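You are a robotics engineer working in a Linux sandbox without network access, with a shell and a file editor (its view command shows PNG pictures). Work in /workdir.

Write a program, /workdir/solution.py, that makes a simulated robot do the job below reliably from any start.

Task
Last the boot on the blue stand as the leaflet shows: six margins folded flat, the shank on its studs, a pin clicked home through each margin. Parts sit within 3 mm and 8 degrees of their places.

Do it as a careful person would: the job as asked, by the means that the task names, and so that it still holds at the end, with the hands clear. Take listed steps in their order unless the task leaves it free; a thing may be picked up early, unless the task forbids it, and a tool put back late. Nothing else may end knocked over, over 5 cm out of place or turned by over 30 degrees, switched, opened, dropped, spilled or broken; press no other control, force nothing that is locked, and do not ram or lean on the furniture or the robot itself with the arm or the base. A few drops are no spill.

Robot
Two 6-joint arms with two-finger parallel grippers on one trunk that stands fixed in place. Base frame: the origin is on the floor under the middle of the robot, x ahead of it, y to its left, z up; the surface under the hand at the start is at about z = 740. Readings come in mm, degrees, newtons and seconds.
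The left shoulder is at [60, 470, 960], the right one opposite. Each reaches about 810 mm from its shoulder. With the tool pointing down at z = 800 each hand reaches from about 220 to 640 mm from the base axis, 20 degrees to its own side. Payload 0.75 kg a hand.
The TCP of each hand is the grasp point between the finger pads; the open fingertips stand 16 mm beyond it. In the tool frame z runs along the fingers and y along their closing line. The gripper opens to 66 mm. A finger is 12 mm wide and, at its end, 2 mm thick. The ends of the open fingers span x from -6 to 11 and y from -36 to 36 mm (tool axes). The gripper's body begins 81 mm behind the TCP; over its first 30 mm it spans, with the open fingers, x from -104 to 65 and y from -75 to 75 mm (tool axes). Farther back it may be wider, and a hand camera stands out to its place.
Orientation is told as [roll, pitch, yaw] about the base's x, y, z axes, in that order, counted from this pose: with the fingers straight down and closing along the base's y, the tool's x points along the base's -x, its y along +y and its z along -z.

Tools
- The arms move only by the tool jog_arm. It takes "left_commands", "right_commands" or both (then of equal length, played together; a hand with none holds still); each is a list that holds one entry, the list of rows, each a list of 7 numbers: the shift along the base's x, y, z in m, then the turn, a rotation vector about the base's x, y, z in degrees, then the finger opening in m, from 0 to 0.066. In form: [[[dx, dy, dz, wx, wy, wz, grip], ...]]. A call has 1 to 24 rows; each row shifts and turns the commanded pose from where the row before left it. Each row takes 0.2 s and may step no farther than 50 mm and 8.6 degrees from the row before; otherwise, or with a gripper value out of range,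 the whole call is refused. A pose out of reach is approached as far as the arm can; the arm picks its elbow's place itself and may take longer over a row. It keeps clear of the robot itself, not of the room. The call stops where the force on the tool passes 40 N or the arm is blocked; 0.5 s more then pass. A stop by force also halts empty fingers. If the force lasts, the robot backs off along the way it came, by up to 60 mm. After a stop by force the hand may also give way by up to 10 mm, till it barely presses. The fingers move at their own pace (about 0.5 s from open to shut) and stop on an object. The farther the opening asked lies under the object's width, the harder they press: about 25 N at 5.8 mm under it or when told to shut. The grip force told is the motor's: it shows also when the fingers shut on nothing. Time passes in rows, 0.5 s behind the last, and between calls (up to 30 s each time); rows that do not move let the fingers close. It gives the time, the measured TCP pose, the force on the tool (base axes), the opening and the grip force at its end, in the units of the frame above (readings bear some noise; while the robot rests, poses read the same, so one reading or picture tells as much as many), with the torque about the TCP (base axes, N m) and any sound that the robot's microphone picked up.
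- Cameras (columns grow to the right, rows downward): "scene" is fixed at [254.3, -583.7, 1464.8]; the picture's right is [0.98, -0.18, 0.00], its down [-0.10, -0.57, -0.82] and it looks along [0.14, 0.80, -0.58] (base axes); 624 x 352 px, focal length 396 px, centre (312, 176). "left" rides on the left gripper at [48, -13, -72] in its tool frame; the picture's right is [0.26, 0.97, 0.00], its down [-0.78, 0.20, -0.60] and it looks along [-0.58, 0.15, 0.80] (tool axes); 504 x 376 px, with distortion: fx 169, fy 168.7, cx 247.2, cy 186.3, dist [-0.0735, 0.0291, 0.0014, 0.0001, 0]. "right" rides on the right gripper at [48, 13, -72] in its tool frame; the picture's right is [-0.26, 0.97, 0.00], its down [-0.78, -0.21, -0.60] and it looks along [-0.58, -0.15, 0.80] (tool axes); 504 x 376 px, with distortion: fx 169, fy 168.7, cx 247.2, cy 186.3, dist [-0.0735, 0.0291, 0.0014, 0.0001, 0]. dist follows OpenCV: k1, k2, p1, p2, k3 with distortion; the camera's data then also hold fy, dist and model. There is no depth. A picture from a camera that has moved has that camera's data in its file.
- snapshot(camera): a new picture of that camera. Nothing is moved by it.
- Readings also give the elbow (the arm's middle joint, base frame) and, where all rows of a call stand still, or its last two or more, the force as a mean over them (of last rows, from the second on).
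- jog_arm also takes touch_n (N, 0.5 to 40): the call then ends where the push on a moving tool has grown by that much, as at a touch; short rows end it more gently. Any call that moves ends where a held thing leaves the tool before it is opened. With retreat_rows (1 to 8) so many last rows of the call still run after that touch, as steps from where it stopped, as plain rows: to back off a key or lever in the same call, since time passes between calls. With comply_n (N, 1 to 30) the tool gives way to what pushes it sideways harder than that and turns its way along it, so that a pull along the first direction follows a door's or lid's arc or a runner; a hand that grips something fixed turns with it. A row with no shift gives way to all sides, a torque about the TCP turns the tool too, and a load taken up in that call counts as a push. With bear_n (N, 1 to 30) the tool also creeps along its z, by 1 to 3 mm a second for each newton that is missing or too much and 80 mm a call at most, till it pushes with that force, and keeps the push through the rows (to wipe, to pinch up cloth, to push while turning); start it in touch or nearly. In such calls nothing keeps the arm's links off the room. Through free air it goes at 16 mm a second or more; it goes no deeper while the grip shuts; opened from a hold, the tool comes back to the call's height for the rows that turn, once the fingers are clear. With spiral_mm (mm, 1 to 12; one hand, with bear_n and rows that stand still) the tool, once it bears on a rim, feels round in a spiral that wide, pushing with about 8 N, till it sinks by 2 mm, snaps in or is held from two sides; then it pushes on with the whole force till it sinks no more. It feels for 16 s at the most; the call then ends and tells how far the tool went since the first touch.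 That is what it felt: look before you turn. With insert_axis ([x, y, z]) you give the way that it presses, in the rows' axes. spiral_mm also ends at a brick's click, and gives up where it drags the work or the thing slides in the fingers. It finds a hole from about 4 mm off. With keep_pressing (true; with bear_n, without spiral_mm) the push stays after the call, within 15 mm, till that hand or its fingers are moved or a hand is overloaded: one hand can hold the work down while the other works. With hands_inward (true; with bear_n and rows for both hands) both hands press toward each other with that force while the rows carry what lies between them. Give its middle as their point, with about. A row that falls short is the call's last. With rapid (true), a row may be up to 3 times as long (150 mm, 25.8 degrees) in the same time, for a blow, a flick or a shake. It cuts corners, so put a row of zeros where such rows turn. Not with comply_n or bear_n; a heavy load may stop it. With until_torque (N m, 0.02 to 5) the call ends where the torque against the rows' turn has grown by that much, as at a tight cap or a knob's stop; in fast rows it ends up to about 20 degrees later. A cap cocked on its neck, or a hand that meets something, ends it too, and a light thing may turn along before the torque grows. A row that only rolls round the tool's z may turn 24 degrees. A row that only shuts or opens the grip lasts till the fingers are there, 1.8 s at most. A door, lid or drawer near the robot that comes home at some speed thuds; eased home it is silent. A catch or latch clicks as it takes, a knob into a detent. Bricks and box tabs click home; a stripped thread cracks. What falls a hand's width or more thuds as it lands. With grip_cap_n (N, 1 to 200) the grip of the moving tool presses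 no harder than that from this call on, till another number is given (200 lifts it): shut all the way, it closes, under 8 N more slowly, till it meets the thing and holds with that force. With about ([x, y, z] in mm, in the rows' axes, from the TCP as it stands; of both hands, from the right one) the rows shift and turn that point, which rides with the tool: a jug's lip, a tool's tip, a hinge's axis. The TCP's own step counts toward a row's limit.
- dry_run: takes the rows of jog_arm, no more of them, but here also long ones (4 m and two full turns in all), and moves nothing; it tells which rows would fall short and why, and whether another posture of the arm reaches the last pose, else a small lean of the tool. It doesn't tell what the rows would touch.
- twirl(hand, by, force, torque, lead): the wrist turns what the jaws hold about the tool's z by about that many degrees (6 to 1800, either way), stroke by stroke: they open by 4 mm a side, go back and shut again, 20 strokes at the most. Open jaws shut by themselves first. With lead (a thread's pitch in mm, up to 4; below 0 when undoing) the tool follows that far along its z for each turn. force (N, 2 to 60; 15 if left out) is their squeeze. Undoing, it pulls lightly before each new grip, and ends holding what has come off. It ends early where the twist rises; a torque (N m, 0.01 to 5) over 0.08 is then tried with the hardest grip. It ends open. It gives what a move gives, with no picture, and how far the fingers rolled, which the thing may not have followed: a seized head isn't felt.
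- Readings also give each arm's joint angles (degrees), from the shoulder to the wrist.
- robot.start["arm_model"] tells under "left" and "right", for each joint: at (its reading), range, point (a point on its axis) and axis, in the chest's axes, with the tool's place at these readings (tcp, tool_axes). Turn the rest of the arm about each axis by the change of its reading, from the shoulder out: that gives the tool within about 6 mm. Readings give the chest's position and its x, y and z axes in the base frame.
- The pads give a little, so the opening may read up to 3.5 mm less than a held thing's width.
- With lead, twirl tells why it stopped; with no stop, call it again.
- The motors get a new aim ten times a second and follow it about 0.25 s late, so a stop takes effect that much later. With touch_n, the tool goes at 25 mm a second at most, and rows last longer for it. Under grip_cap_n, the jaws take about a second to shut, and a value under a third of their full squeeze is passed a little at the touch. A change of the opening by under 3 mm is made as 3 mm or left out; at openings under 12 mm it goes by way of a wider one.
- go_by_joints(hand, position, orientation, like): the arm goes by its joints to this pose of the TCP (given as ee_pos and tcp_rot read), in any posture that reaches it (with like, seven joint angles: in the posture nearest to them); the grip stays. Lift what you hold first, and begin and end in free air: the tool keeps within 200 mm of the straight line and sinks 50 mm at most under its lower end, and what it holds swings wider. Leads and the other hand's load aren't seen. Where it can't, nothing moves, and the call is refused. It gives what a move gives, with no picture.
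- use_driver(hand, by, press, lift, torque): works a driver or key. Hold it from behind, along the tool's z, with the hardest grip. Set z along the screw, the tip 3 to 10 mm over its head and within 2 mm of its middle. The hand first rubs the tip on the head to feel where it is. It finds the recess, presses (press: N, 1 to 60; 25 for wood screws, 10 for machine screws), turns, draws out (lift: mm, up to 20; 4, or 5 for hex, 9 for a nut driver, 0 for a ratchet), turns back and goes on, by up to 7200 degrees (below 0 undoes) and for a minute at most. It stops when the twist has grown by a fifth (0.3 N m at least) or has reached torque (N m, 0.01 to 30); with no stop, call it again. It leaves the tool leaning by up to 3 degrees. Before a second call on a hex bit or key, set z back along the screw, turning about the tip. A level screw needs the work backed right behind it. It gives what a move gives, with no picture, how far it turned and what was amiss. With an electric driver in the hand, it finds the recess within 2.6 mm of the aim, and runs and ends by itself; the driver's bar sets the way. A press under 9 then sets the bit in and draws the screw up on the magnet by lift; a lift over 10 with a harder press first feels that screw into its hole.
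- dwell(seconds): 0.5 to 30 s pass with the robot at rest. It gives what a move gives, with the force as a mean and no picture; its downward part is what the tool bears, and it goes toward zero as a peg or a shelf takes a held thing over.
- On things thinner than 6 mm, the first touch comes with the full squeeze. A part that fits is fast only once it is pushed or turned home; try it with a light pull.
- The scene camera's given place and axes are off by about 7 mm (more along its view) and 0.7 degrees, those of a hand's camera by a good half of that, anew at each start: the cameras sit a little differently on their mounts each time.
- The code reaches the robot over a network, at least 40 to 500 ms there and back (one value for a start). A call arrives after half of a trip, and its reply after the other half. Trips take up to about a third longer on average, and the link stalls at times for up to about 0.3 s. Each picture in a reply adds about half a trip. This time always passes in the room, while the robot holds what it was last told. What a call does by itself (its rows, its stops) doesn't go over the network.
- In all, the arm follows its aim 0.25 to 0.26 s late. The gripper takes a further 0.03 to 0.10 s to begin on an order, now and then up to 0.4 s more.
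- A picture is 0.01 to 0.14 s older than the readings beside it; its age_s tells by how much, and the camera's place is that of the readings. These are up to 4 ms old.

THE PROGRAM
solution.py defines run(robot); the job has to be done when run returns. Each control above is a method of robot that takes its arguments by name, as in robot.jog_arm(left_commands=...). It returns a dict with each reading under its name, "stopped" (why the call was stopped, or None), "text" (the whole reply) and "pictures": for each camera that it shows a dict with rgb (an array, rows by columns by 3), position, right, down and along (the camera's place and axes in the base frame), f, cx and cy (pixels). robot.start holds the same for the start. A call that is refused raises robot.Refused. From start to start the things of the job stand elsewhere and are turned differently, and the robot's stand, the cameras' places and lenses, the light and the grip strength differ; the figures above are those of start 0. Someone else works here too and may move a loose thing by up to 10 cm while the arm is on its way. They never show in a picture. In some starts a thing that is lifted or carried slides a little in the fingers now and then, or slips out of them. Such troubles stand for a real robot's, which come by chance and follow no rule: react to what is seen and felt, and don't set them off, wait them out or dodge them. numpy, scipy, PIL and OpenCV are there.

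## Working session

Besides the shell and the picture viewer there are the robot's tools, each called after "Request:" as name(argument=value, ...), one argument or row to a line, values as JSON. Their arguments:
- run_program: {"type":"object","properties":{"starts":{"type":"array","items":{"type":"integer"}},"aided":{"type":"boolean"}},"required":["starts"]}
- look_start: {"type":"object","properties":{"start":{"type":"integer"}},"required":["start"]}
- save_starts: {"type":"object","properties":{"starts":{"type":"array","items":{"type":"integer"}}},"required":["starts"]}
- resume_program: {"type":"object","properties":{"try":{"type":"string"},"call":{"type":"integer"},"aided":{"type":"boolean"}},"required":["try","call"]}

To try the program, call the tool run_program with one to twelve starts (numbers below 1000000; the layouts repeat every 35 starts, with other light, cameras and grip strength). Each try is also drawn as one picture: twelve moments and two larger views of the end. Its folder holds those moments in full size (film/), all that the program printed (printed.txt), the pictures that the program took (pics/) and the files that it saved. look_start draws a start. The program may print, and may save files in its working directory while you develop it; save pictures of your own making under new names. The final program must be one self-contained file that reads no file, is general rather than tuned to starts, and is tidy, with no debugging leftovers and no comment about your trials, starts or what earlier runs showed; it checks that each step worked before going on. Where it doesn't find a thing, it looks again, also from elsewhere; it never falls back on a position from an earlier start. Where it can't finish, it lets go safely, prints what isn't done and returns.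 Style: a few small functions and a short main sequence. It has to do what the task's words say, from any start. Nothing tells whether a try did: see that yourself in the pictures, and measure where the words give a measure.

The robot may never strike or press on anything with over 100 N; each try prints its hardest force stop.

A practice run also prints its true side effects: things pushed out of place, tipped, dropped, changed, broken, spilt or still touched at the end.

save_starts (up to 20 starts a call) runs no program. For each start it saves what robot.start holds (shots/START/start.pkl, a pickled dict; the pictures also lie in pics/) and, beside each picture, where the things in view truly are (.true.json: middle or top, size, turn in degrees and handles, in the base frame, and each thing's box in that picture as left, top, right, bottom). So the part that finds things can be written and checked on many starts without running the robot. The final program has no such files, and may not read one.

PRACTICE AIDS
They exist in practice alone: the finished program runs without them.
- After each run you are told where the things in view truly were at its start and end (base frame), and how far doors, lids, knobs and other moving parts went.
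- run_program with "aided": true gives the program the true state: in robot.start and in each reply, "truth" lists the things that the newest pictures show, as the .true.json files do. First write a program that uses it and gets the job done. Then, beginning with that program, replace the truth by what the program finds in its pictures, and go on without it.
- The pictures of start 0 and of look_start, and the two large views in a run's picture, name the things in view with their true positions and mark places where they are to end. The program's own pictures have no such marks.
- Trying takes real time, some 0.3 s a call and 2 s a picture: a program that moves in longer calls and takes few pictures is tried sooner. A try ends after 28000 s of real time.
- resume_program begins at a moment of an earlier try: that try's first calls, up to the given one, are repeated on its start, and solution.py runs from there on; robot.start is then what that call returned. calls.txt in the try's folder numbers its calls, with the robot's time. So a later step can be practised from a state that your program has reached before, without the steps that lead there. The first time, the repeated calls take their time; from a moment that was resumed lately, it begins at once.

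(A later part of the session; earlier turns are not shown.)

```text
[315 432s]   best_shank 1 1.90 [418.6 262.9 927.3] y91 e0
[315 432s] spot_shank v65 by [ 3.5  0.5 -0. ]
[315 432s] END real 298 s, cpu 20 s, 66 pictures

start 364: the program ran to its end; ended at 427 s after 302 calls; force stops 0; side effects: lasting shank is still touched; picture: runs/047_start364/film.png
truly, at the start (base frame, mm): steel shank middle [455.0, -21.0, 762.0], turned -89.0 degrees; red lasting pin middle [485.0, 66.0, 746.0], turned -85.0 degrees; red lasting pin middle [377.0, 66.0, 750.0], turned -67.0 degrees; red lasting pin middle [254.0, -23.0, 746.0], turned -87.0 degrees; red lasting pin middle [531.0, 87.0, 746.0], turned -133.0 degrees; red lasting pin middle [293.0, 144.0, 746.0], turned 48.0 degrees; red lasting pin middle [311.0, -116.0, 746.0], turned -155.0 degrees; near ball margin middle [374.0, 171.0, 926.0], turned to 77.9 degrees (shut 0.0, open 80.0); near waist margin middle [380.0, 224.0, 926.0], turned to 75.9 degrees (shut 0.0, open 80.0); near heel margin middle [384.0, 277.0, 926.0], turned to 77.1 degrees (shut 0.0, open 80.0); far ball margin middle [450.0, 171.0, 926.0], turned to 76.6 degrees (shut 0.0, open 80.0); far waist margin middle [446.0, 224.0, 926.0], turned to 74.1 degrees (shut 0.0, open 80.0); far heel margin middle [442.0, 277.0, 926.0], turned to 74.5 degrees (shut 0.0, open 80.0); pin block middle [410.0, -21.0, 750.0], turned -89.0 degrees; orange heel lift middle [410.0, -270.0, 744.0], turned -88.0 degrees; brown heel lift middle [319.0, -360.0, 744.0], turned -100.0 degrees
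truly, at the end (base frame, mm): steel shank middle [419.0, 240.0, 933.0], turned 89.0 degrees; red lasting pin middle [485.0, 66.0, 746.0], turned -85.0 degrees; red lasting pin middle [377.0, 66.0, 750.0], turned -67.0 degrees; red lasting pin middle [254.0, -23.0, 746.0], turned -87.0 degrees; red lasting pin middle [531.0, 87.0, 746.0], turned -133.0 degrees; red lasting pin middle [293.0, 144.0, 746.0], turned 48.0 degrees; red lasting pin middle [311.0, -116.0, 746.0], turned -155.0 degrees; far waist margin middle [439.0, 223.0, 918.0], turned to 0.0 degrees (shut 0.0, open 80.0); near waist margin middle [387.0, 223.0, 917.0], turned to -0.0 degrees (shut 0.0, open 80.0); far heel margin middle [435.0, 277.0, 917.0], turned to -0.0 degrees (shut 0.0, open 80.0); near heel margin middle [391.0, 277.0, 917.0], turned to -0.0 degrees (shut 0.0, open 80.0); far ball margin middle [443.0, 171.0, 917.0], turned to -0.0 degrees (shut 0.0, open 80.0); near ball margin middle [382.0, 171.0, 917.0], turned to -0.0 degrees (shut 0.0, open 80.0); press bar middle [288.0, -545.0, 746.0], turned -90.0 degrees; pin block middle [410.0, -21.0, 750.0], turned -89.0 degrees; brown heel lift middle [319.0, -360.0, 744.0], turned -100.0 degrees
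truly, parts that move: near ball margin turns from 0 (shut) to 80 (open) degrees: 77.9 at the start, -0 to 77.9 on the way, -0 at the end; near waist margin turns from 0 (shut) to 80 (open) degrees: 75.9 at the start, -0 to 75.9 on the way, -0 at the end; near heel margin turns from 0 (shut) to 80 (open) degrees: 77.1 at the start, -0 to 77.1 on the way, -0 at the end; far ball margin turns from 0 (shut) to 80 (open) degrees: 76.6 at the start, -0 to 76.6 on the way, -0 at the end; far waist margin turns from 0 (shut) to 80 (open) degrees: 74.1 at the start, -0 to 74.1 on the way, 0 at the end; far heel margin turns from 0 (shut) to 80 (open) degrees: 74.5 at the start, -0 to 74.5 on the way, -0 at the end
8s] spot_shank v56 by [-6.   0.5  0. ]
[278 404s]   touch left [920.3, 920.2]
[283 408s] EXP (1.5, -1.5) d2.2 v57 z924 t0 | 1.4,-1.5,2.2 6.9,2.0,2.5 0.5,-0.5,2.3 6.3,2.7,2.3 | v58 z925 t1 w11.9
[286 411s]   best_shank 1 2.04 [406.9 256.4 928.6] y92 e-0
[286 411s] spot_shank v59 by [ 3.5  0.5 -0. ]
[294 420s]   touch left [920.5, 920.3]
[299 424s] EXP (0, 0) d2.3 v60 z925 t0 | -1.5,0.5,2.3 4.5,4.3,2.7 -3.5,1.7,2.2 0.5,4.9,2.5 | v61 z925 t0 w11.9
[302 427s]   best_shank 1 1.85 [410.5 248.6 928.7] y90 e1
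[302 427s] spot_shank v62 by [3.5 0.5 0. ]
[302 427s] END real 289 s, cpu 18 s, 63 pictures

start 1028: the program ran to its end; ended at 532 s after 301 calls; force stops 0; side effects: lasting shank is still touched; picture: runs/047_start1028/film.png
truly, at the start (base frame, mm): steel shank middle [443.0, 30.0, 762.0], turned -90.0 degrees; red lasting pin middle [265.0, 95.0, 746.0], turned 114.0 degrees; red lasting pin middle [281.0, 214.0, 746.0], turned 103.0 degrees; red lasting pin middle [302.0, 140.0, 746.0], turned -18.0 degrees; red lasting pin middle [363.0, -125.0, 746.0], turned 73.0 degrees; red lasting pin middle [487.0, -93.0, 746.0], turned 105.0 degrees; red lasting pin middle [536.0, 67.0, 746.0], turned 6.0 degrees; near ball margin middle [374.0, 221.0, 926.0], turned to 77.9 degrees (shut 0.0, open 80.0); near waist margin middle [380.0, 274.0, 926.0], turned to 75.9 degrees (shut 0.0, open 80.0); near heel margin middle [384.0, 327.0, 926.0], turned to 77.1 degrees (shut 0.0, open 80.0); far ball margin middle [450.0, 221.0, 926.0], turned to 76.6 degrees (shut 0.0, open 80.0); far waist margin middle [446.0, 274.0, 926.0], turned to 74.1 degrees (shut 0.0, open 80.0); far heel margin middle [442.0, 327.0, 926.0], turned to 74.5 degrees (shut 0.0, open 80.0); pin block middle [398.0, 30.0, 750.0], turned -90.0 degrees; orange heel lift middle [410.0, -220.0, 744.0], turned -88.0 degrees; brown heel lift middle [319.0, -310.0, 744.0], turned -100.0 degrees
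truly, at the end (base frame, mm): steel shank middle [414.0, 290.0, 931.0], turned 91.0 degrees; red lasting pin middle [281.0, 214.0, 746.0], turned 103.0 degrees; red lasting pin middle [302.0, 140.0, 746.0], turned -18.0 degrees; red lasting pin middle [363.0, -125.0, 746.0], turned 73.0 degrees; red lasting pin middle [487.0, -93.0, 746.0], turned 105.0 degrees; red lasting pin middle [536.0, 67.0, 746.0], turned 6.0 degrees; far waist margin middle [439.0, 273.0, 918.0], turned to 0.0 degrees (shut 0.0, open 80.0); near waist margin middle [387.0, 273.0, 918.0], turned to 0.0 degrees (shut 0.0, open 80.0); far heel margin middle [436.0, 327.0, 917.0], turned to -0.0 degrees (shut 0.0, open 80.0); near heel margin middle [391.0, 327.0, 917.0], turned to -0.0 degrees (shut 0.0, open 80.0); far ball margin middle [443.0, 221.0, 917.0], turned to -0.0 degrees (shut 0.0, open 80.0); near ball margin middle [382.0, 221.0, 917.0], turned to -0.0 degrees (shut 0.0, open 80.0); press bar middle [288.0, -495.0, 746.0], turned -90.0 degrees; pin block middle [398.0, 30.0, 750.0], turned -90.0 degrees; brown heel lift middle [319.0, -310.0, 744.0], turned -100.0 degrees; orange heel lift middle [319.0, -680.0, 744.0], turned -83.0 degrees
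truly, parts that move: near ball margin turns from 0 (shut) to 80 (open) degrees: 77.9 at the start, -0 to 77.9 on the way, -0 at the end; near waist margin turns from 0 (shut) to 80 (open) degrees: 75.9 at the start, -0 to 75.9 on the way, 0 at the end; near heel margin turns from 0 (shut) to 80 (open) degrees: 77.1 at the start, -0 to 77.1 on the way, -0 at the end; far ball margin turns from 0 (shut) to 80 (open) degrees: 76.6 at the start, -0 to 76.6 on the way, -0 at the end; far waist margin turns from 0 (shut) to 80 (open) degrees: 74.1 at the start, -0 to 74.1 on the way, 0 at the end; far heel margin turns from 0 (shut) to 80 (open) degrees: 74.5 at the start, -0 to 74.5 on the way, -0 at the end
 spot_shank v56 by [0.5 1.  0. ]
[280 504s]   touch left [918.1, 918.0]
[285 510s] EXP (1.5, -1.5) d-0.0 v57 z925 t1 | 1.7,-1.9,-0.0 9.1,-0.7,0.0 4.7,-1.5,0.2 10.9,-0.3,0.0 | v58 z925 t1 w11.9
[288 513s]   best_shank 1 1.39 [419.3 300.2 924.5] y90 e-0
[288 513s] spot_shank v59 by [-3.   0.5 -0. ]
[293 522s]   touch left [918.4, 918.3]
[298 527s] EXP (0, 0) d0.3 v60 z925 t1 | 1.1,-0.1,0.3 8.5,1.7,0.3 -1.2,-0.8,-0.1 5.3,0.9,-0.1 | v61 z925 t0 w11.9
[301 531s]   best_shank 1 1.72 [418.9 300.8 924. ] y90 e-0
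[301 531s] spot_shank v62 by [3. 2. 0.]
[301 531s] END real 345 s, cpu 17 s, 63 pictures

start 639: the program ran to its end; ended at 493 s after 303 calls; force stops 0; side effects: lasting shank is still touched; picture: runs/047_start639/film.png
truly, at the start (base frame, mm): steel shank middle [456.0, 33.0, 762.0], turned -90.0 degrees; red lasting pin middle [312.0, 140.0, 746.0], turned 80.0 degrees; red lasting pin middle [265.0, -36.0, 746.0], turned 165.0 degrees; red lasting pin middle [420.0, 64.0, 752.0], turned 162.0 degrees; red lasting pin middle [525.0, -29.0, 746.0], turned -36.0 degrees; red lasting pin middle [270.0, 52.0, 746.0], turned -163.0 degrees; red lasting pin middle [333.0, 264.0, 746.0], turned 89.0 degrees; near heel margin middle [384.0, 327.0, 926.0], turned to 77.1 degrees (shut 0.0, open 80.0); near waist margin middle [380.0, 274.0, 926.0], turned to 75.9 degrees (shut 0.0, open 80.0); far heel margin middle [442.0, 327.0, 926.0], turned to 74.5 degrees (shut 0.0, open 80.0); far waist margin middle [446.0, 274.0, 926.0], turned to 74.1 degrees (shut 0.0, open 80.0); near ball margin middle [374.0, 221.0, 926.0], turned to 77.9 degrees (shut 0.0, open 80.0); far ball margin middle [450.0, 221.0, 926.0], turned to 76.6 degrees (shut 0.0, open 80.0); pin block middle [411.0, 33.0, 750.0], turned -90.0 degrees; orange heel lift middle [410.0, -220.0, 744.0], turned -88.0 degrees; brown heel lift middle [319.0, -310.0, 744.0], turned -100.0 degrees
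truly, at the end (base frame, mm): steel shank middle [418.0, 291.0, 932.0], turned 90.0 degrees; red lasting pin middle [312.0, 140.0, 746.0], turned 80.0 degrees; red lasting pin middle [265.0, -36.0, 746.0], turned 165.0 degrees; red lasting pin middle [420.0, 64.0, 752.0], turned 162.0 degrees; red lasting pin middle [525.0, -29.0, 746.0], turned -36.0 degrees; red lasting pin middle [270.0, 52.0, 746.0], turned -163.0 degrees; far waist margin middle [439.0, 273.0, 918.0], turned to 0.0 degrees (shut 0.0, open 80.0); near waist margin middle [387.0, 273.0, 917.0], turned to -0.0 degrees (shut 0.0, open 80.0); far heel margin middle [436.0, 327.0, 917.0], turned to -0.0 degrees (shut 0.0, open 80.0); near heel margin middle [391.0, 327.0, 917.0], turned to -0.0 degrees (shut 0.0, open 80.0); far ball margin middle [443.0, 221.0, 917.0], turned to -0.0 degrees (shut 0.0, open 80.0); near ball margin middle [382.0, 221.0, 917.0], turned to -0.0 degrees (shut 0.0, open 80.0); press bar middle [288.0, -495.0, 746.0], turned -90.0 degrees; pin block middle [411.0, 33.0, 750.0], turned -90.0 degrees; lasting leaflet middle [673.0, 111.0, 873.0], turned -86.0 degrees; brown heel lift middle [319.0, -310.0, 744.0], turned -100.0 degrees
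truly, parts that move: near heel margin turns from 0 (shut) to 80 (open) degrees: 77.1 at the start, -0 to 77.1 on the way, -0 at the end; near waist margin turns from 0 (shut) to 80 (open) degrees: 75.9 at the start, -0 to 75.9 on the way, -0 at the end; far heel margin turns from 0 (shut) to 80 (open) degrees: 74.5 at the start, -0 to 74.5 on the way, -0 at the end; far waist margin turns from 0 (shut) to 80 (open) degrees: 74.1 at the start, -0 to 74.1 on the way, 0 at the end; near ball margin turns from 0 (shut) to 80 (open) degrees: 77.9 at the start, -0 to 77.9 on the way, -0 at the end; far ball margin turns from 0 (shut) to 80 (open) degrees: 76.6 at the start, -0 to 76.6 on the way, -0 at the end
 spot_shank v56 by [-1.  1.  0.]
[278 464s]   touch left [919.5, 919.4]
[283 469s] EXP (1.5, -1.5) d1.4 v57 z924 t0 | 2.2,-2.6,1.4 8.2,-1.8,1.9 3.9,-2.9,1.6 10.2,-2.3,1.8 | v58 z925 t1 w11.8
[286 472s]   best_shank 1 2.05 [403.8 307.3 925.7] y90 e-0
[286 472s] spot_shank v59 by [2.5 1.  0. ]
[295 484s]   touch left [919.6, 919.3]
[300 489s] EXP (0, 0) d1.3 v60 z924 t0 | -0.4,-0.2,1.3 5.4,2.0,1.9 -1.3,-0.6,1.7 6.3,3.9,1.9 | v61 z925 t0 w11.8
[303 492s]   best_shank 1 2.43 [412.  298.1 926.8] y90 e-0
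[303 492s] spot_shank v62 by [-2.   0.5 -0. ]
[303 492s] END real 324 s, cpu 18 s, 63 pictures

start 701: the program ran to its end; ended at 400 s after 240 calls; force stops 0; side effects: lasting shank is still touched; picture: runs/047_start701/film.png
truly, at the start (base frame, mm): steel shank middle [400.0, 52.0, 762.0], turned -68.0 degrees; red lasting pin middle [528.0, -72.0, 746.0], turned 35.0 degrees; red lasting pin middle [402.0, -85.0, 746.0], turned 10.0 degrees; red lasting pin middle [443.0, 55.0, 746.0], turned 11.0 degrees; red lasting pin middle [325.0, 104.0, 746.0], turned 66.0 degrees; near ball margin middle [424.0, 221.0, 926.0], turned to 77.9 degrees (shut 0.0, open 80.0); near waist margin middle [430.0, 274.0, 926.0], turned to 75.9 degrees (shut 0.0, open 80.0); near heel margin middle [434.0, 327.0, 926.0], turned to 77.1 degrees (shut 0.0, open 80.0); far waist margin middle [496.0, 274.0, 926.0], turned to 74.1 degrees (shut 0.0, open 80.0); far ball margin middle [500.0, 221.0, 926.0], turned to 76.6 degrees (shut 0.0, open 80.0); far heel margin middle [492.0, 327.0, 926.0], turned to 74.5 degrees (shut 0.0, open 80.0); pin block middle [359.0, 35.0, 750.0], turned -68.0 degrees; orange heel lift middle [460.0, -220.0, 744.0], turned -88.0 degrees; brown heel lift middle [369.0, -310.0, 744.0], turned -100.0 degrees
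truly, at the end (base frame, mm): steel shank middle [470.0, 299.0, 931.0], turned 89.0 degrees; red lasting pin middle [528.0, -72.0, 746.0], turned 35.0 degrees; red lasting pin middle [402.0, -85.0, 746.0], turned 10.0 degrees; red lasting pin middle [443.0, 55.0, 746.0], turned 11.0 degrees; red lasting pin middle [325.0, 104.0, 746.0], turned 66.0 degrees; red lasting pin middle [529.0, 36.0, 746.0], turned -57.0 degrees; far heel margin middle [485.0, 327.0, 917.0], turned to -0.0 degrees (shut 0.0, open 80.0); far waist margin middle [489.0, 273.0, 918.0], turned to 0.0 degrees (shut 0.0, open 80.0); near heel margin middle [441.0, 327.0, 917.0], turned to -0.0 degrees (shut 0.0, open 80.0); near waist margin middle [437.0, 273.0, 917.0], turned to -0.0 degrees (shut 0.0, open 80.0); far ball margin middle [493.0, 221.0, 917.0], turned to -0.0 degrees (shut 0.0, open 80.0); near ball margin middle [432.0, 221.0, 917.0], turned to -0.0 degrees (shut 0.0, open 80.0); press bar middle [338.0, -495.0, 746.0], turned -90.0 degrees; lasting leaflet middle [730.0, 126.0, 873.0], turned -85.0 degrees; pin block middle [359.0, 35.0, 750.0], turned -68.0 degrees; brown heel lift middle [369.0, -310.0, 744.0], turned -100.0 degrees
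truly, parts that move: near ball margin turns from 0 (shut) to 80 (open) degrees: 77.9 at the start, -0 to 77.9 on the way, -0 at the end; near waist margin turns from 0 (shut) to 80 (open) degrees: 75.9 at the start, -0 to 75.9 on the way, -0 at the end; near heel margin turns from 0 (shut) to 80 (open) degrees: 77.1 at the start, -0 to 77.1 on the way, -0 at the end; far waist margin turns from 0 (shut) to 80 (open) degrees: 74.1 at the start, -0 to 74.1 on the way, 0 at the end; far ball margin turns from 0 (shut) to 80 (open) degrees: 76.6 at the start, -0 to 76.6 on the way, -0 at the end; far heel margin turns from 0 (shut) to 80 (open) degrees: 74.5 at the start, -0 to 74.5 on the way, -0 at the end
t38 | 1.3,0.2,3.0 10.3,4.0,3.3 -1.2,1.5,3.3 6.3,4.7,3.4 | v49 z926 t38 w10.3
Traceback (most recent call last):
  File "solution.py", line 1704, in run
    try: main(Spy(robot))
         ~~~~^^^^^^^^^^^^
  File "solution.py", line 1823, in main
    trial(room)
    ~~~~~^^^^^^
  File "solution.py", line 1817, in trial
    arm.rise(7); check_hold(arm); look_at_hold(arm)
                 ~~~~~~~~~~^^^^^
  File "solution.py", line 1123, in check_hold
    raise Trouble('the %s has slipped' % arm.kind.name)
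<run_path>.Trouble: the shank has slipped

[240 400s] END real 264 s, cpu 17 s, 50 pictures

start 711: the program ran to its end; ended at 544 s after 321 calls; force stops 0; side effects: lasting shank is still touched; picture: runs/047_start711/film.png
truly, at the start (base frame, mm): steel shank middle [493.0, -70.0, 762.0], turned -90.0 degrees; red lasting pin middle [586.0, -40.0, 746.0], turned 105.0 degrees; red lasting pin middle [555.0, -93.0, 746.0], turned -63.0 degrees; red lasting pin middle [375.0, 70.0, 746.0], turned 138.0 degrees; red lasting pin middle [313.0, 22.0, 746.0], turned 9.0 degrees; red lasting pin middle [306.0, -105.0, 746.0], turned 174.0 degrees; red lasting pin middle [535.0, -200.0, 746.0], turned -179.0 degrees; near ball margin middle [424.0, 121.0, 926.0], turned to 77.9 degrees (shut 0.0, open 80.0); near waist margin middle [430.0, 174.0, 926.0], turned to 75.9 degrees (shut 0.0, open 80.0); near heel margin middle [434.0, 227.0, 926.0], turned to 77.1 degrees (shut 0.0, open 80.0); far ball margin middle [500.0, 121.0, 926.0], turned to 76.6 degrees (shut 0.0, open 80.0); far waist margin middle [496.0, 174.0, 926.0], turned to 74.1 degrees (shut 0.0, open 80.0); far heel margin middle [492.0, 227.0, 926.0], turned to 74.5 degrees (shut 0.0, open 80.0); pin block middle [448.0, -70.0, 750.0], turned -90.0 degrees; orange heel lift middle [460.0, -320.0, 744.0], turned -88.0 degrees
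truly, at the end (base frame, mm): steel shank middle [465.0, 193.0, 926.0], turned 90.0 degrees; red lasting pin middle [586.0, -40.0, 746.0], turned 105.0 degrees; red lasting pin middle [555.0, -93.0, 746.0], turned -63.0 degrees; red lasting pin middle [375.0, 70.0, 746.0], turned 138.0 degrees; red lasting pin middle [313.0, 22.0, 746.0], turned 9.0 degrees; red lasting pin middle [306.0, -105.0, 746.0], turned 174.0 degrees; red lasting pin middle [535.0, -200.0, 746.0], turned -179.0 degrees; far waist margin middle [489.0, 173.0, 917.0], turned to -0.0 degrees (shut 0.0, open 80.0); near waist margin middle [437.0, 173.0, 917.0], turned to -0.0 degrees (shut 0.0, open 80.0); far heel margin middle [485.0, 227.0, 917.0], turned to -0.0 degrees (shut 0.0, open 80.0); near heel margin middle [441.0, 227.0, 917.0], turned to -0.0 degrees (shut 0.0, open 80.0); far ball margin middle [493.0, 121.0, 917.0], turned to -0.0 degrees (shut 0.0, open 80.0); near ball margin middle [432.0, 121.0, 917.0], turned to -0.0 degrees (shut 0.0, open 80.0); pin block middle [448.0, -70.0, 750.0], turned -90.0 degrees; brown heel lift middle [369.0, -410.0, 744.0], turned -100.0 degrees; press bar middle [338.0, -595.0, 746.0], turned -90.0 degrees
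truly, parts that move: near ball margin turns from 0 (shut) to 80 (open) degrees: 77.9 at the start, -0 to 77.9 on the way, -0 at the end; near waist margin turns from 0 (shut) to 80 (open) degrees: 75.9 at the start, -0 to 75.9 on the way, -0 at the end; near heel margin turns from 0 (shut) to 80 (open) degrees: 77.1 at the start, -0 to 77.1 on the way, -0 at the end; far ball margin turns from 0 (shut) to 80 (open) degrees: 76.6 at the start, -0 to 76.6 on the way, -0 at the end; far waist margin turns from 0 (shut) to 80 (open) degrees: 74.1 at the start, -0 to 74.1 on the way, -0 at the end; far heel margin turns from 0 (shut) to 80 (open) degrees: 74.5 at the start, -0 to 74.5 on the way, -0 at the end
95 513s] spot_shank v59 by [ 0.5 -0.  -0. ]
[299 519s]   touch left [922.8]
[304 524s] EXP (1.5, -1.5) d4.8 v60 z924 t1 | 0.6,-2.3,4.8 2.5,-1.7,5.0 -5.6,-5.1,4.6 2.2,-2.2,4.4 | v61 z924 t3 w12.1
[307 527s]   best_shank 1 2.25 [459.7 195.8 929.6] y90 e-0
[307 527s] spot_shank v62 by [-1.   0.5 -0. ]
[313 535s]   touch left [918.2, 918.1]
[318 540s] EXP (0, 0) d0.1 v63 z920 t2 | -0.4,-0.6,0.1 0.6,0.3,0.4 -1.2,0.6,0.4 0.6,0.4,0.4 | v64 z920 t2 w12.1
[321 544s]   best_shank 1 2.02 [462.1 194.6 924.6] y90 e-1
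[321 544s] spot_shank v65 by [0. 0. 0.]
[321 544s] END real 363 s, cpu 19 s, 66 pictures

start 1031: the program ran to its end; ended at 387 s after 299 calls; force stops 0; side effects: lasting shank is still touched; picture: runs/047_start1031/film.png
truly, at the start (base frame, mm): steel shank middle [478.0, 6.0, 762.0], turned -91.0 degrees; red lasting pin middle [418.0, -135.0, 746.0], turned 178.0 degrees; red lasting pin middle [285.0, -35.0, 746.0], turned -175.0 degrees; red lasting pin middle [295.0, 2.0, 746.0], turned 151.0 degrees; red lasting pin middle [392.0, -85.0, 746.0], turned 134.0 degrees; red lasting pin middle [256.0, 185.0, 746.0], turned 82.0 degrees; red lasting pin middle [332.0, -146.0, 746.0], turned -107.0 degrees; near ball margin middle [374.0, 171.0, 926.0], turned to 77.9 degrees (shut 0.0, open 80.0); near waist margin middle [380.0, 224.0, 926.0], turned to 75.9 degrees (shut 0.0, open 80.0); far ball margin middle [450.0, 171.0, 926.0], turned to 76.6 degrees (shut 0.0, open 80.0); near heel margin middle [384.0, 277.0, 926.0], turned to 77.1 degrees (shut 0.0, open 80.0); far waist margin middle [446.0, 224.0, 926.0], turned to 74.1 degrees (shut 0.0, open 80.0); far heel margin middle [442.0, 277.0, 926.0], turned to 74.5 degrees (shut 0.0, open 80.0); pin block middle [433.0, 7.0, 750.0], turned -91.0 degrees; orange heel lift middle [410.0, -270.0, 744.0], turned -88.0 degrees; brown heel lift middle [319.0, -360.0, 744.0], turned -100.0 degrees
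truly, at the end (base frame, mm): steel shank middle [415.0, 242.0, 928.0], turned 90.0 degrees; red lasting pin middle [418.0, -135.0, 746.0], turned 178.0 degrees; red lasting pin middle [285.0, -35.0, 746.0], turned -175.0 degrees; red lasting pin middle [295.0, 2.0, 746.0], turned 151.0 degrees; red lasting pin middle [392.0, -85.0, 746.0], turned 134.0 degrees; red lasting pin middle [332.0, -146.0, 746.0], turned -107.0 degrees; far waist margin middle [439.0, 223.0, 917.0], turned to -0.0 degrees (shut 0.0, open 80.0); near waist margin middle [387.0, 223.0, 917.0], turned to -0.0 degrees (shut 0.0, open 80.0); far heel margin middle [435.0, 277.0, 917.0], turned to -0.0 degrees (shut 0.0, open 80.0); near heel margin middle [391.0, 277.0, 917.0], turned to -0.0 degrees (shut 0.0, open 80.0); far ball margin middle [443.0, 171.0, 917.0], turned to -0.0 degrees (shut 0.0, open 80.0); near ball margin middle [382.0, 171.0, 917.0], turned to -0.0 degrees (shut 0.0, open 80.0); pin block middle [433.0, 7.0, 750.0], turned -91.0 degrees; press bar middle [288.0, -545.0, 746.0], turned -90.0 degrees; brown heel lift middle [319.0, -360.0, 744.0], turned -100.0 degrees; lasting leaflet middle [666.0, -18.0, 873.0], turned -87.0 degrees
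truly, parts that move: near ball margin turns from 0 (shut) to 80 (open) degrees: 77.9 at the start, -0 to 77.9 on the way, -0 at the end; near waist margin turns from 0 (shut) to 80 (open) degrees: 75.9 at the start, -0 to 75.9 on the way, -0 at the end; far ball margin turns from 0 (shut) to 80 (open) degrees: 76.6 at the start, -0 to 76.6 on the way, -0 at the end; near heel margin turns from 0 (shut) to 80 (open) degrees: 77.1 at the start, -0 to 77.1 on the way, -0 at the end; far waist margin turns from 0 (shut) to 80 (open) degrees: 74.1 at the start, -0 to 74.1 on the way, -0 at the end; far heel margin turns from 0 (shut) to 80 (open) degrees: 74.5 at the start, -0 to 74.5 on the way, -0 at the end
y92 e1
[268 360s] spot_shank v56 by [ 0.5 -0.  -0. ]
[274 366s]   touch left [923.2]
[279 370s] EXP (1.5, -1.5) d5.2 v57 z924 t1 | 2.5,-0.0,5.2 11.4,4.0,5.0 4.1,1.3,5.3 11.7,6.5,5.3 | v58 z925 t1 w11.9
[282 372s]   best_shank 1 2.18 [426.8 254.4 930.5] y91 e-0
[282 372s] spot_shank v59 by [0. 0. 0.]
[291 381s]   touch left [919.4, 919.4]
[296 384s] EXP (0, 0) d1.4 v60 z921 t2 | -0.3,0.5,1.4 0.8,0.6,1.4 -0.7,0.0,1.5 0.3,0.9,1.3 | v61 z921 t2 w11.9
[299 386s]   best_shank 1 2.56 [421.3 242.  926.5] y90 e-0
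[299 386s] spot_shank v62 by [0. 0. 0.]
[299 386s] END real 271 s, cpu 17 s, 63 pictures

start 1044: the program ran to its end; ended at 321 s after 220 calls; force stops 0; side effects: lasting shank is still touched; picture: runs/047_start1044/film.png
truly, at the start (base frame, mm): steel shank middle [443.0, 80.0, 762.0], turned -90.0 degrees; red lasting pin middle [423.0, 4.0, 746.0], turned 140.0 degrees; red lasting pin middle [281.0, 90.0, 746.0], turned 82.0 degrees; red lasting pin middle [535.0, -8.0, 746.0], turned 118.0 degrees; near heel margin middle [384.0, 377.0, 926.0], turned to 77.1 degrees (shut 0.0, open 80.0); far heel margin middle [442.0, 377.0, 926.0], turned to 74.5 degrees (shut 0.0, open 80.0); near waist margin middle [380.0, 324.0, 926.0], turned to 75.9 degrees (shut 0.0, open 80.0); far waist margin middle [446.0, 324.0, 926.0], turned to 74.1 degrees (shut 0.0, open 80.0); near ball margin middle [374.0, 271.0, 926.0], turned to 77.9 degrees (shut 0.0, open 80.0); far ball margin middle [450.0, 271.0, 926.0], turned to 76.6 degrees (shut 0.0, open 80.0); press bar middle [288.0, -445.0, 746.0], turned -90.0 degrees; brass wing nut middle [528.0, -385.0, 750.0], turned -110.0 degrees; orange heel lift middle [320.0, -630.0, 744.0], turned -83.0 degrees; black top piece middle [498.0, -630.0, 744.0], turned -91.0 degrees; heel leaflet middle [692.0, -445.0, 873.0], turned -90.0 degrees; brown heel lift middle [319.0, -260.0, 744.0], turned -100.0 degrees
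truly, at the end (base frame, mm): steel shank middle [412.0, 352.0, 934.0], turned 90.0 degrees; red lasting pin middle [423.0, 4.0, 746.0], turned 140.0 degrees; red lasting pin middle [281.0, 90.0, 746.0], turned 82.0 degrees; near heel margin middle [391.0, 377.0, 917.0], turned to -0.0 degrees (shut 0.0, open 80.0); far heel margin middle [435.0, 377.0, 917.0], turned to -0.0 degrees (shut 0.0, open 80.0); near waist margin middle [387.0, 323.0, 917.0], turned to -0.0 degrees (shut 0.0, open 80.0); far waist margin middle [439.0, 323.0, 917.0], turned to -0.0 degrees (shut 0.0, open 80.0); far ball margin middle [443.0, 271.0, 917.0], turned to -0.0 degrees (shut 0.0, open 80.0); near ball margin middle [382.0, 271.0, 917.0], turned to -0.0 degrees (shut 0.0, open 80.0); press bar middle [288.0, -445.0, 746.0], turned -90.0 degrees; pin block middle [398.0, 80.0, 750.0], turned -90.0 degrees; orange heel lift middle [320.0, -630.0, 744.0], turned -83.0 degrees; brown heel lift middle [319.0, -260.0, 744.0], turned -100.0 degrees; brass wing nut middle [528.0, -385.0, 750.0], turned -110.0 degrees; cream heel lift middle [320.0, -720.0, 744.0], turned -96.0 degrees; orange flannel middle [354.0, 710.0, 759.0], its own corners [[268.0, 705.0, 741.0], [362.0, 641.0, 742.0], [458.0, 708.0, 742.0], [291.0, 797.0, 745.0]], 30% lying open
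truly, parts that move: near heel margin turns from 0 (shut) to 80 (open) degrees: 77.1 at the start, -0 to 77.1 on the way, -0 at the end; far heel margin turns from 0 (shut) to 80 (open) degrees: 74.5 at the start, -0 to 74.5 on the way, -0 at the end; near waist margin turns from 0 (shut) to 80 (open) degrees: 75.9 at the start, -0 to 75.9 on the way, -0 at the end; far waist margin turns from 0 (shut) to 80 (open) degrees: 74.1 at the start, -0 to 74.1 on the way, -0 at the end; near ball margin turns from 0 (shut) to 80 (open) degrees: 77.9 at the start, -0 to 77.9 on the way, -0 at the end; far ball margin turns from 0 (shut) to 80 (open) degrees: 76.6 at the start, -0 to 76.6 on the way, -0 at the end
 t89 | 1.8,-0.2,2.7 6.3,0.3,2.8 3.2,-0.5,3.1 7.9,0.3,2.9 | v46 z928 t88 w4.0
Traceback (most recent call last):
  File "solution.py", line 1704, in run
    try: main(Spy(robot))
         ~~~~^^^^^^^^^^^^
  File "solution.py", line 1823, in main
    trial(room)
    ~~~~~^^^^^^
  File "solution.py", line 1817, in trial
    arm.rise(7); check_hold(arm); look_at_hold(arm)
                 ~~~~~~~~~~^^^^^
  File "solution.py", line 1123, in check_hold
    raise Trouble('the %s has slipped' % arm.kind.name)
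<run_path>.Trouble: the shank has slipped

[220 321s] END real 217 s, cpu 16 s, 47 pictures
```

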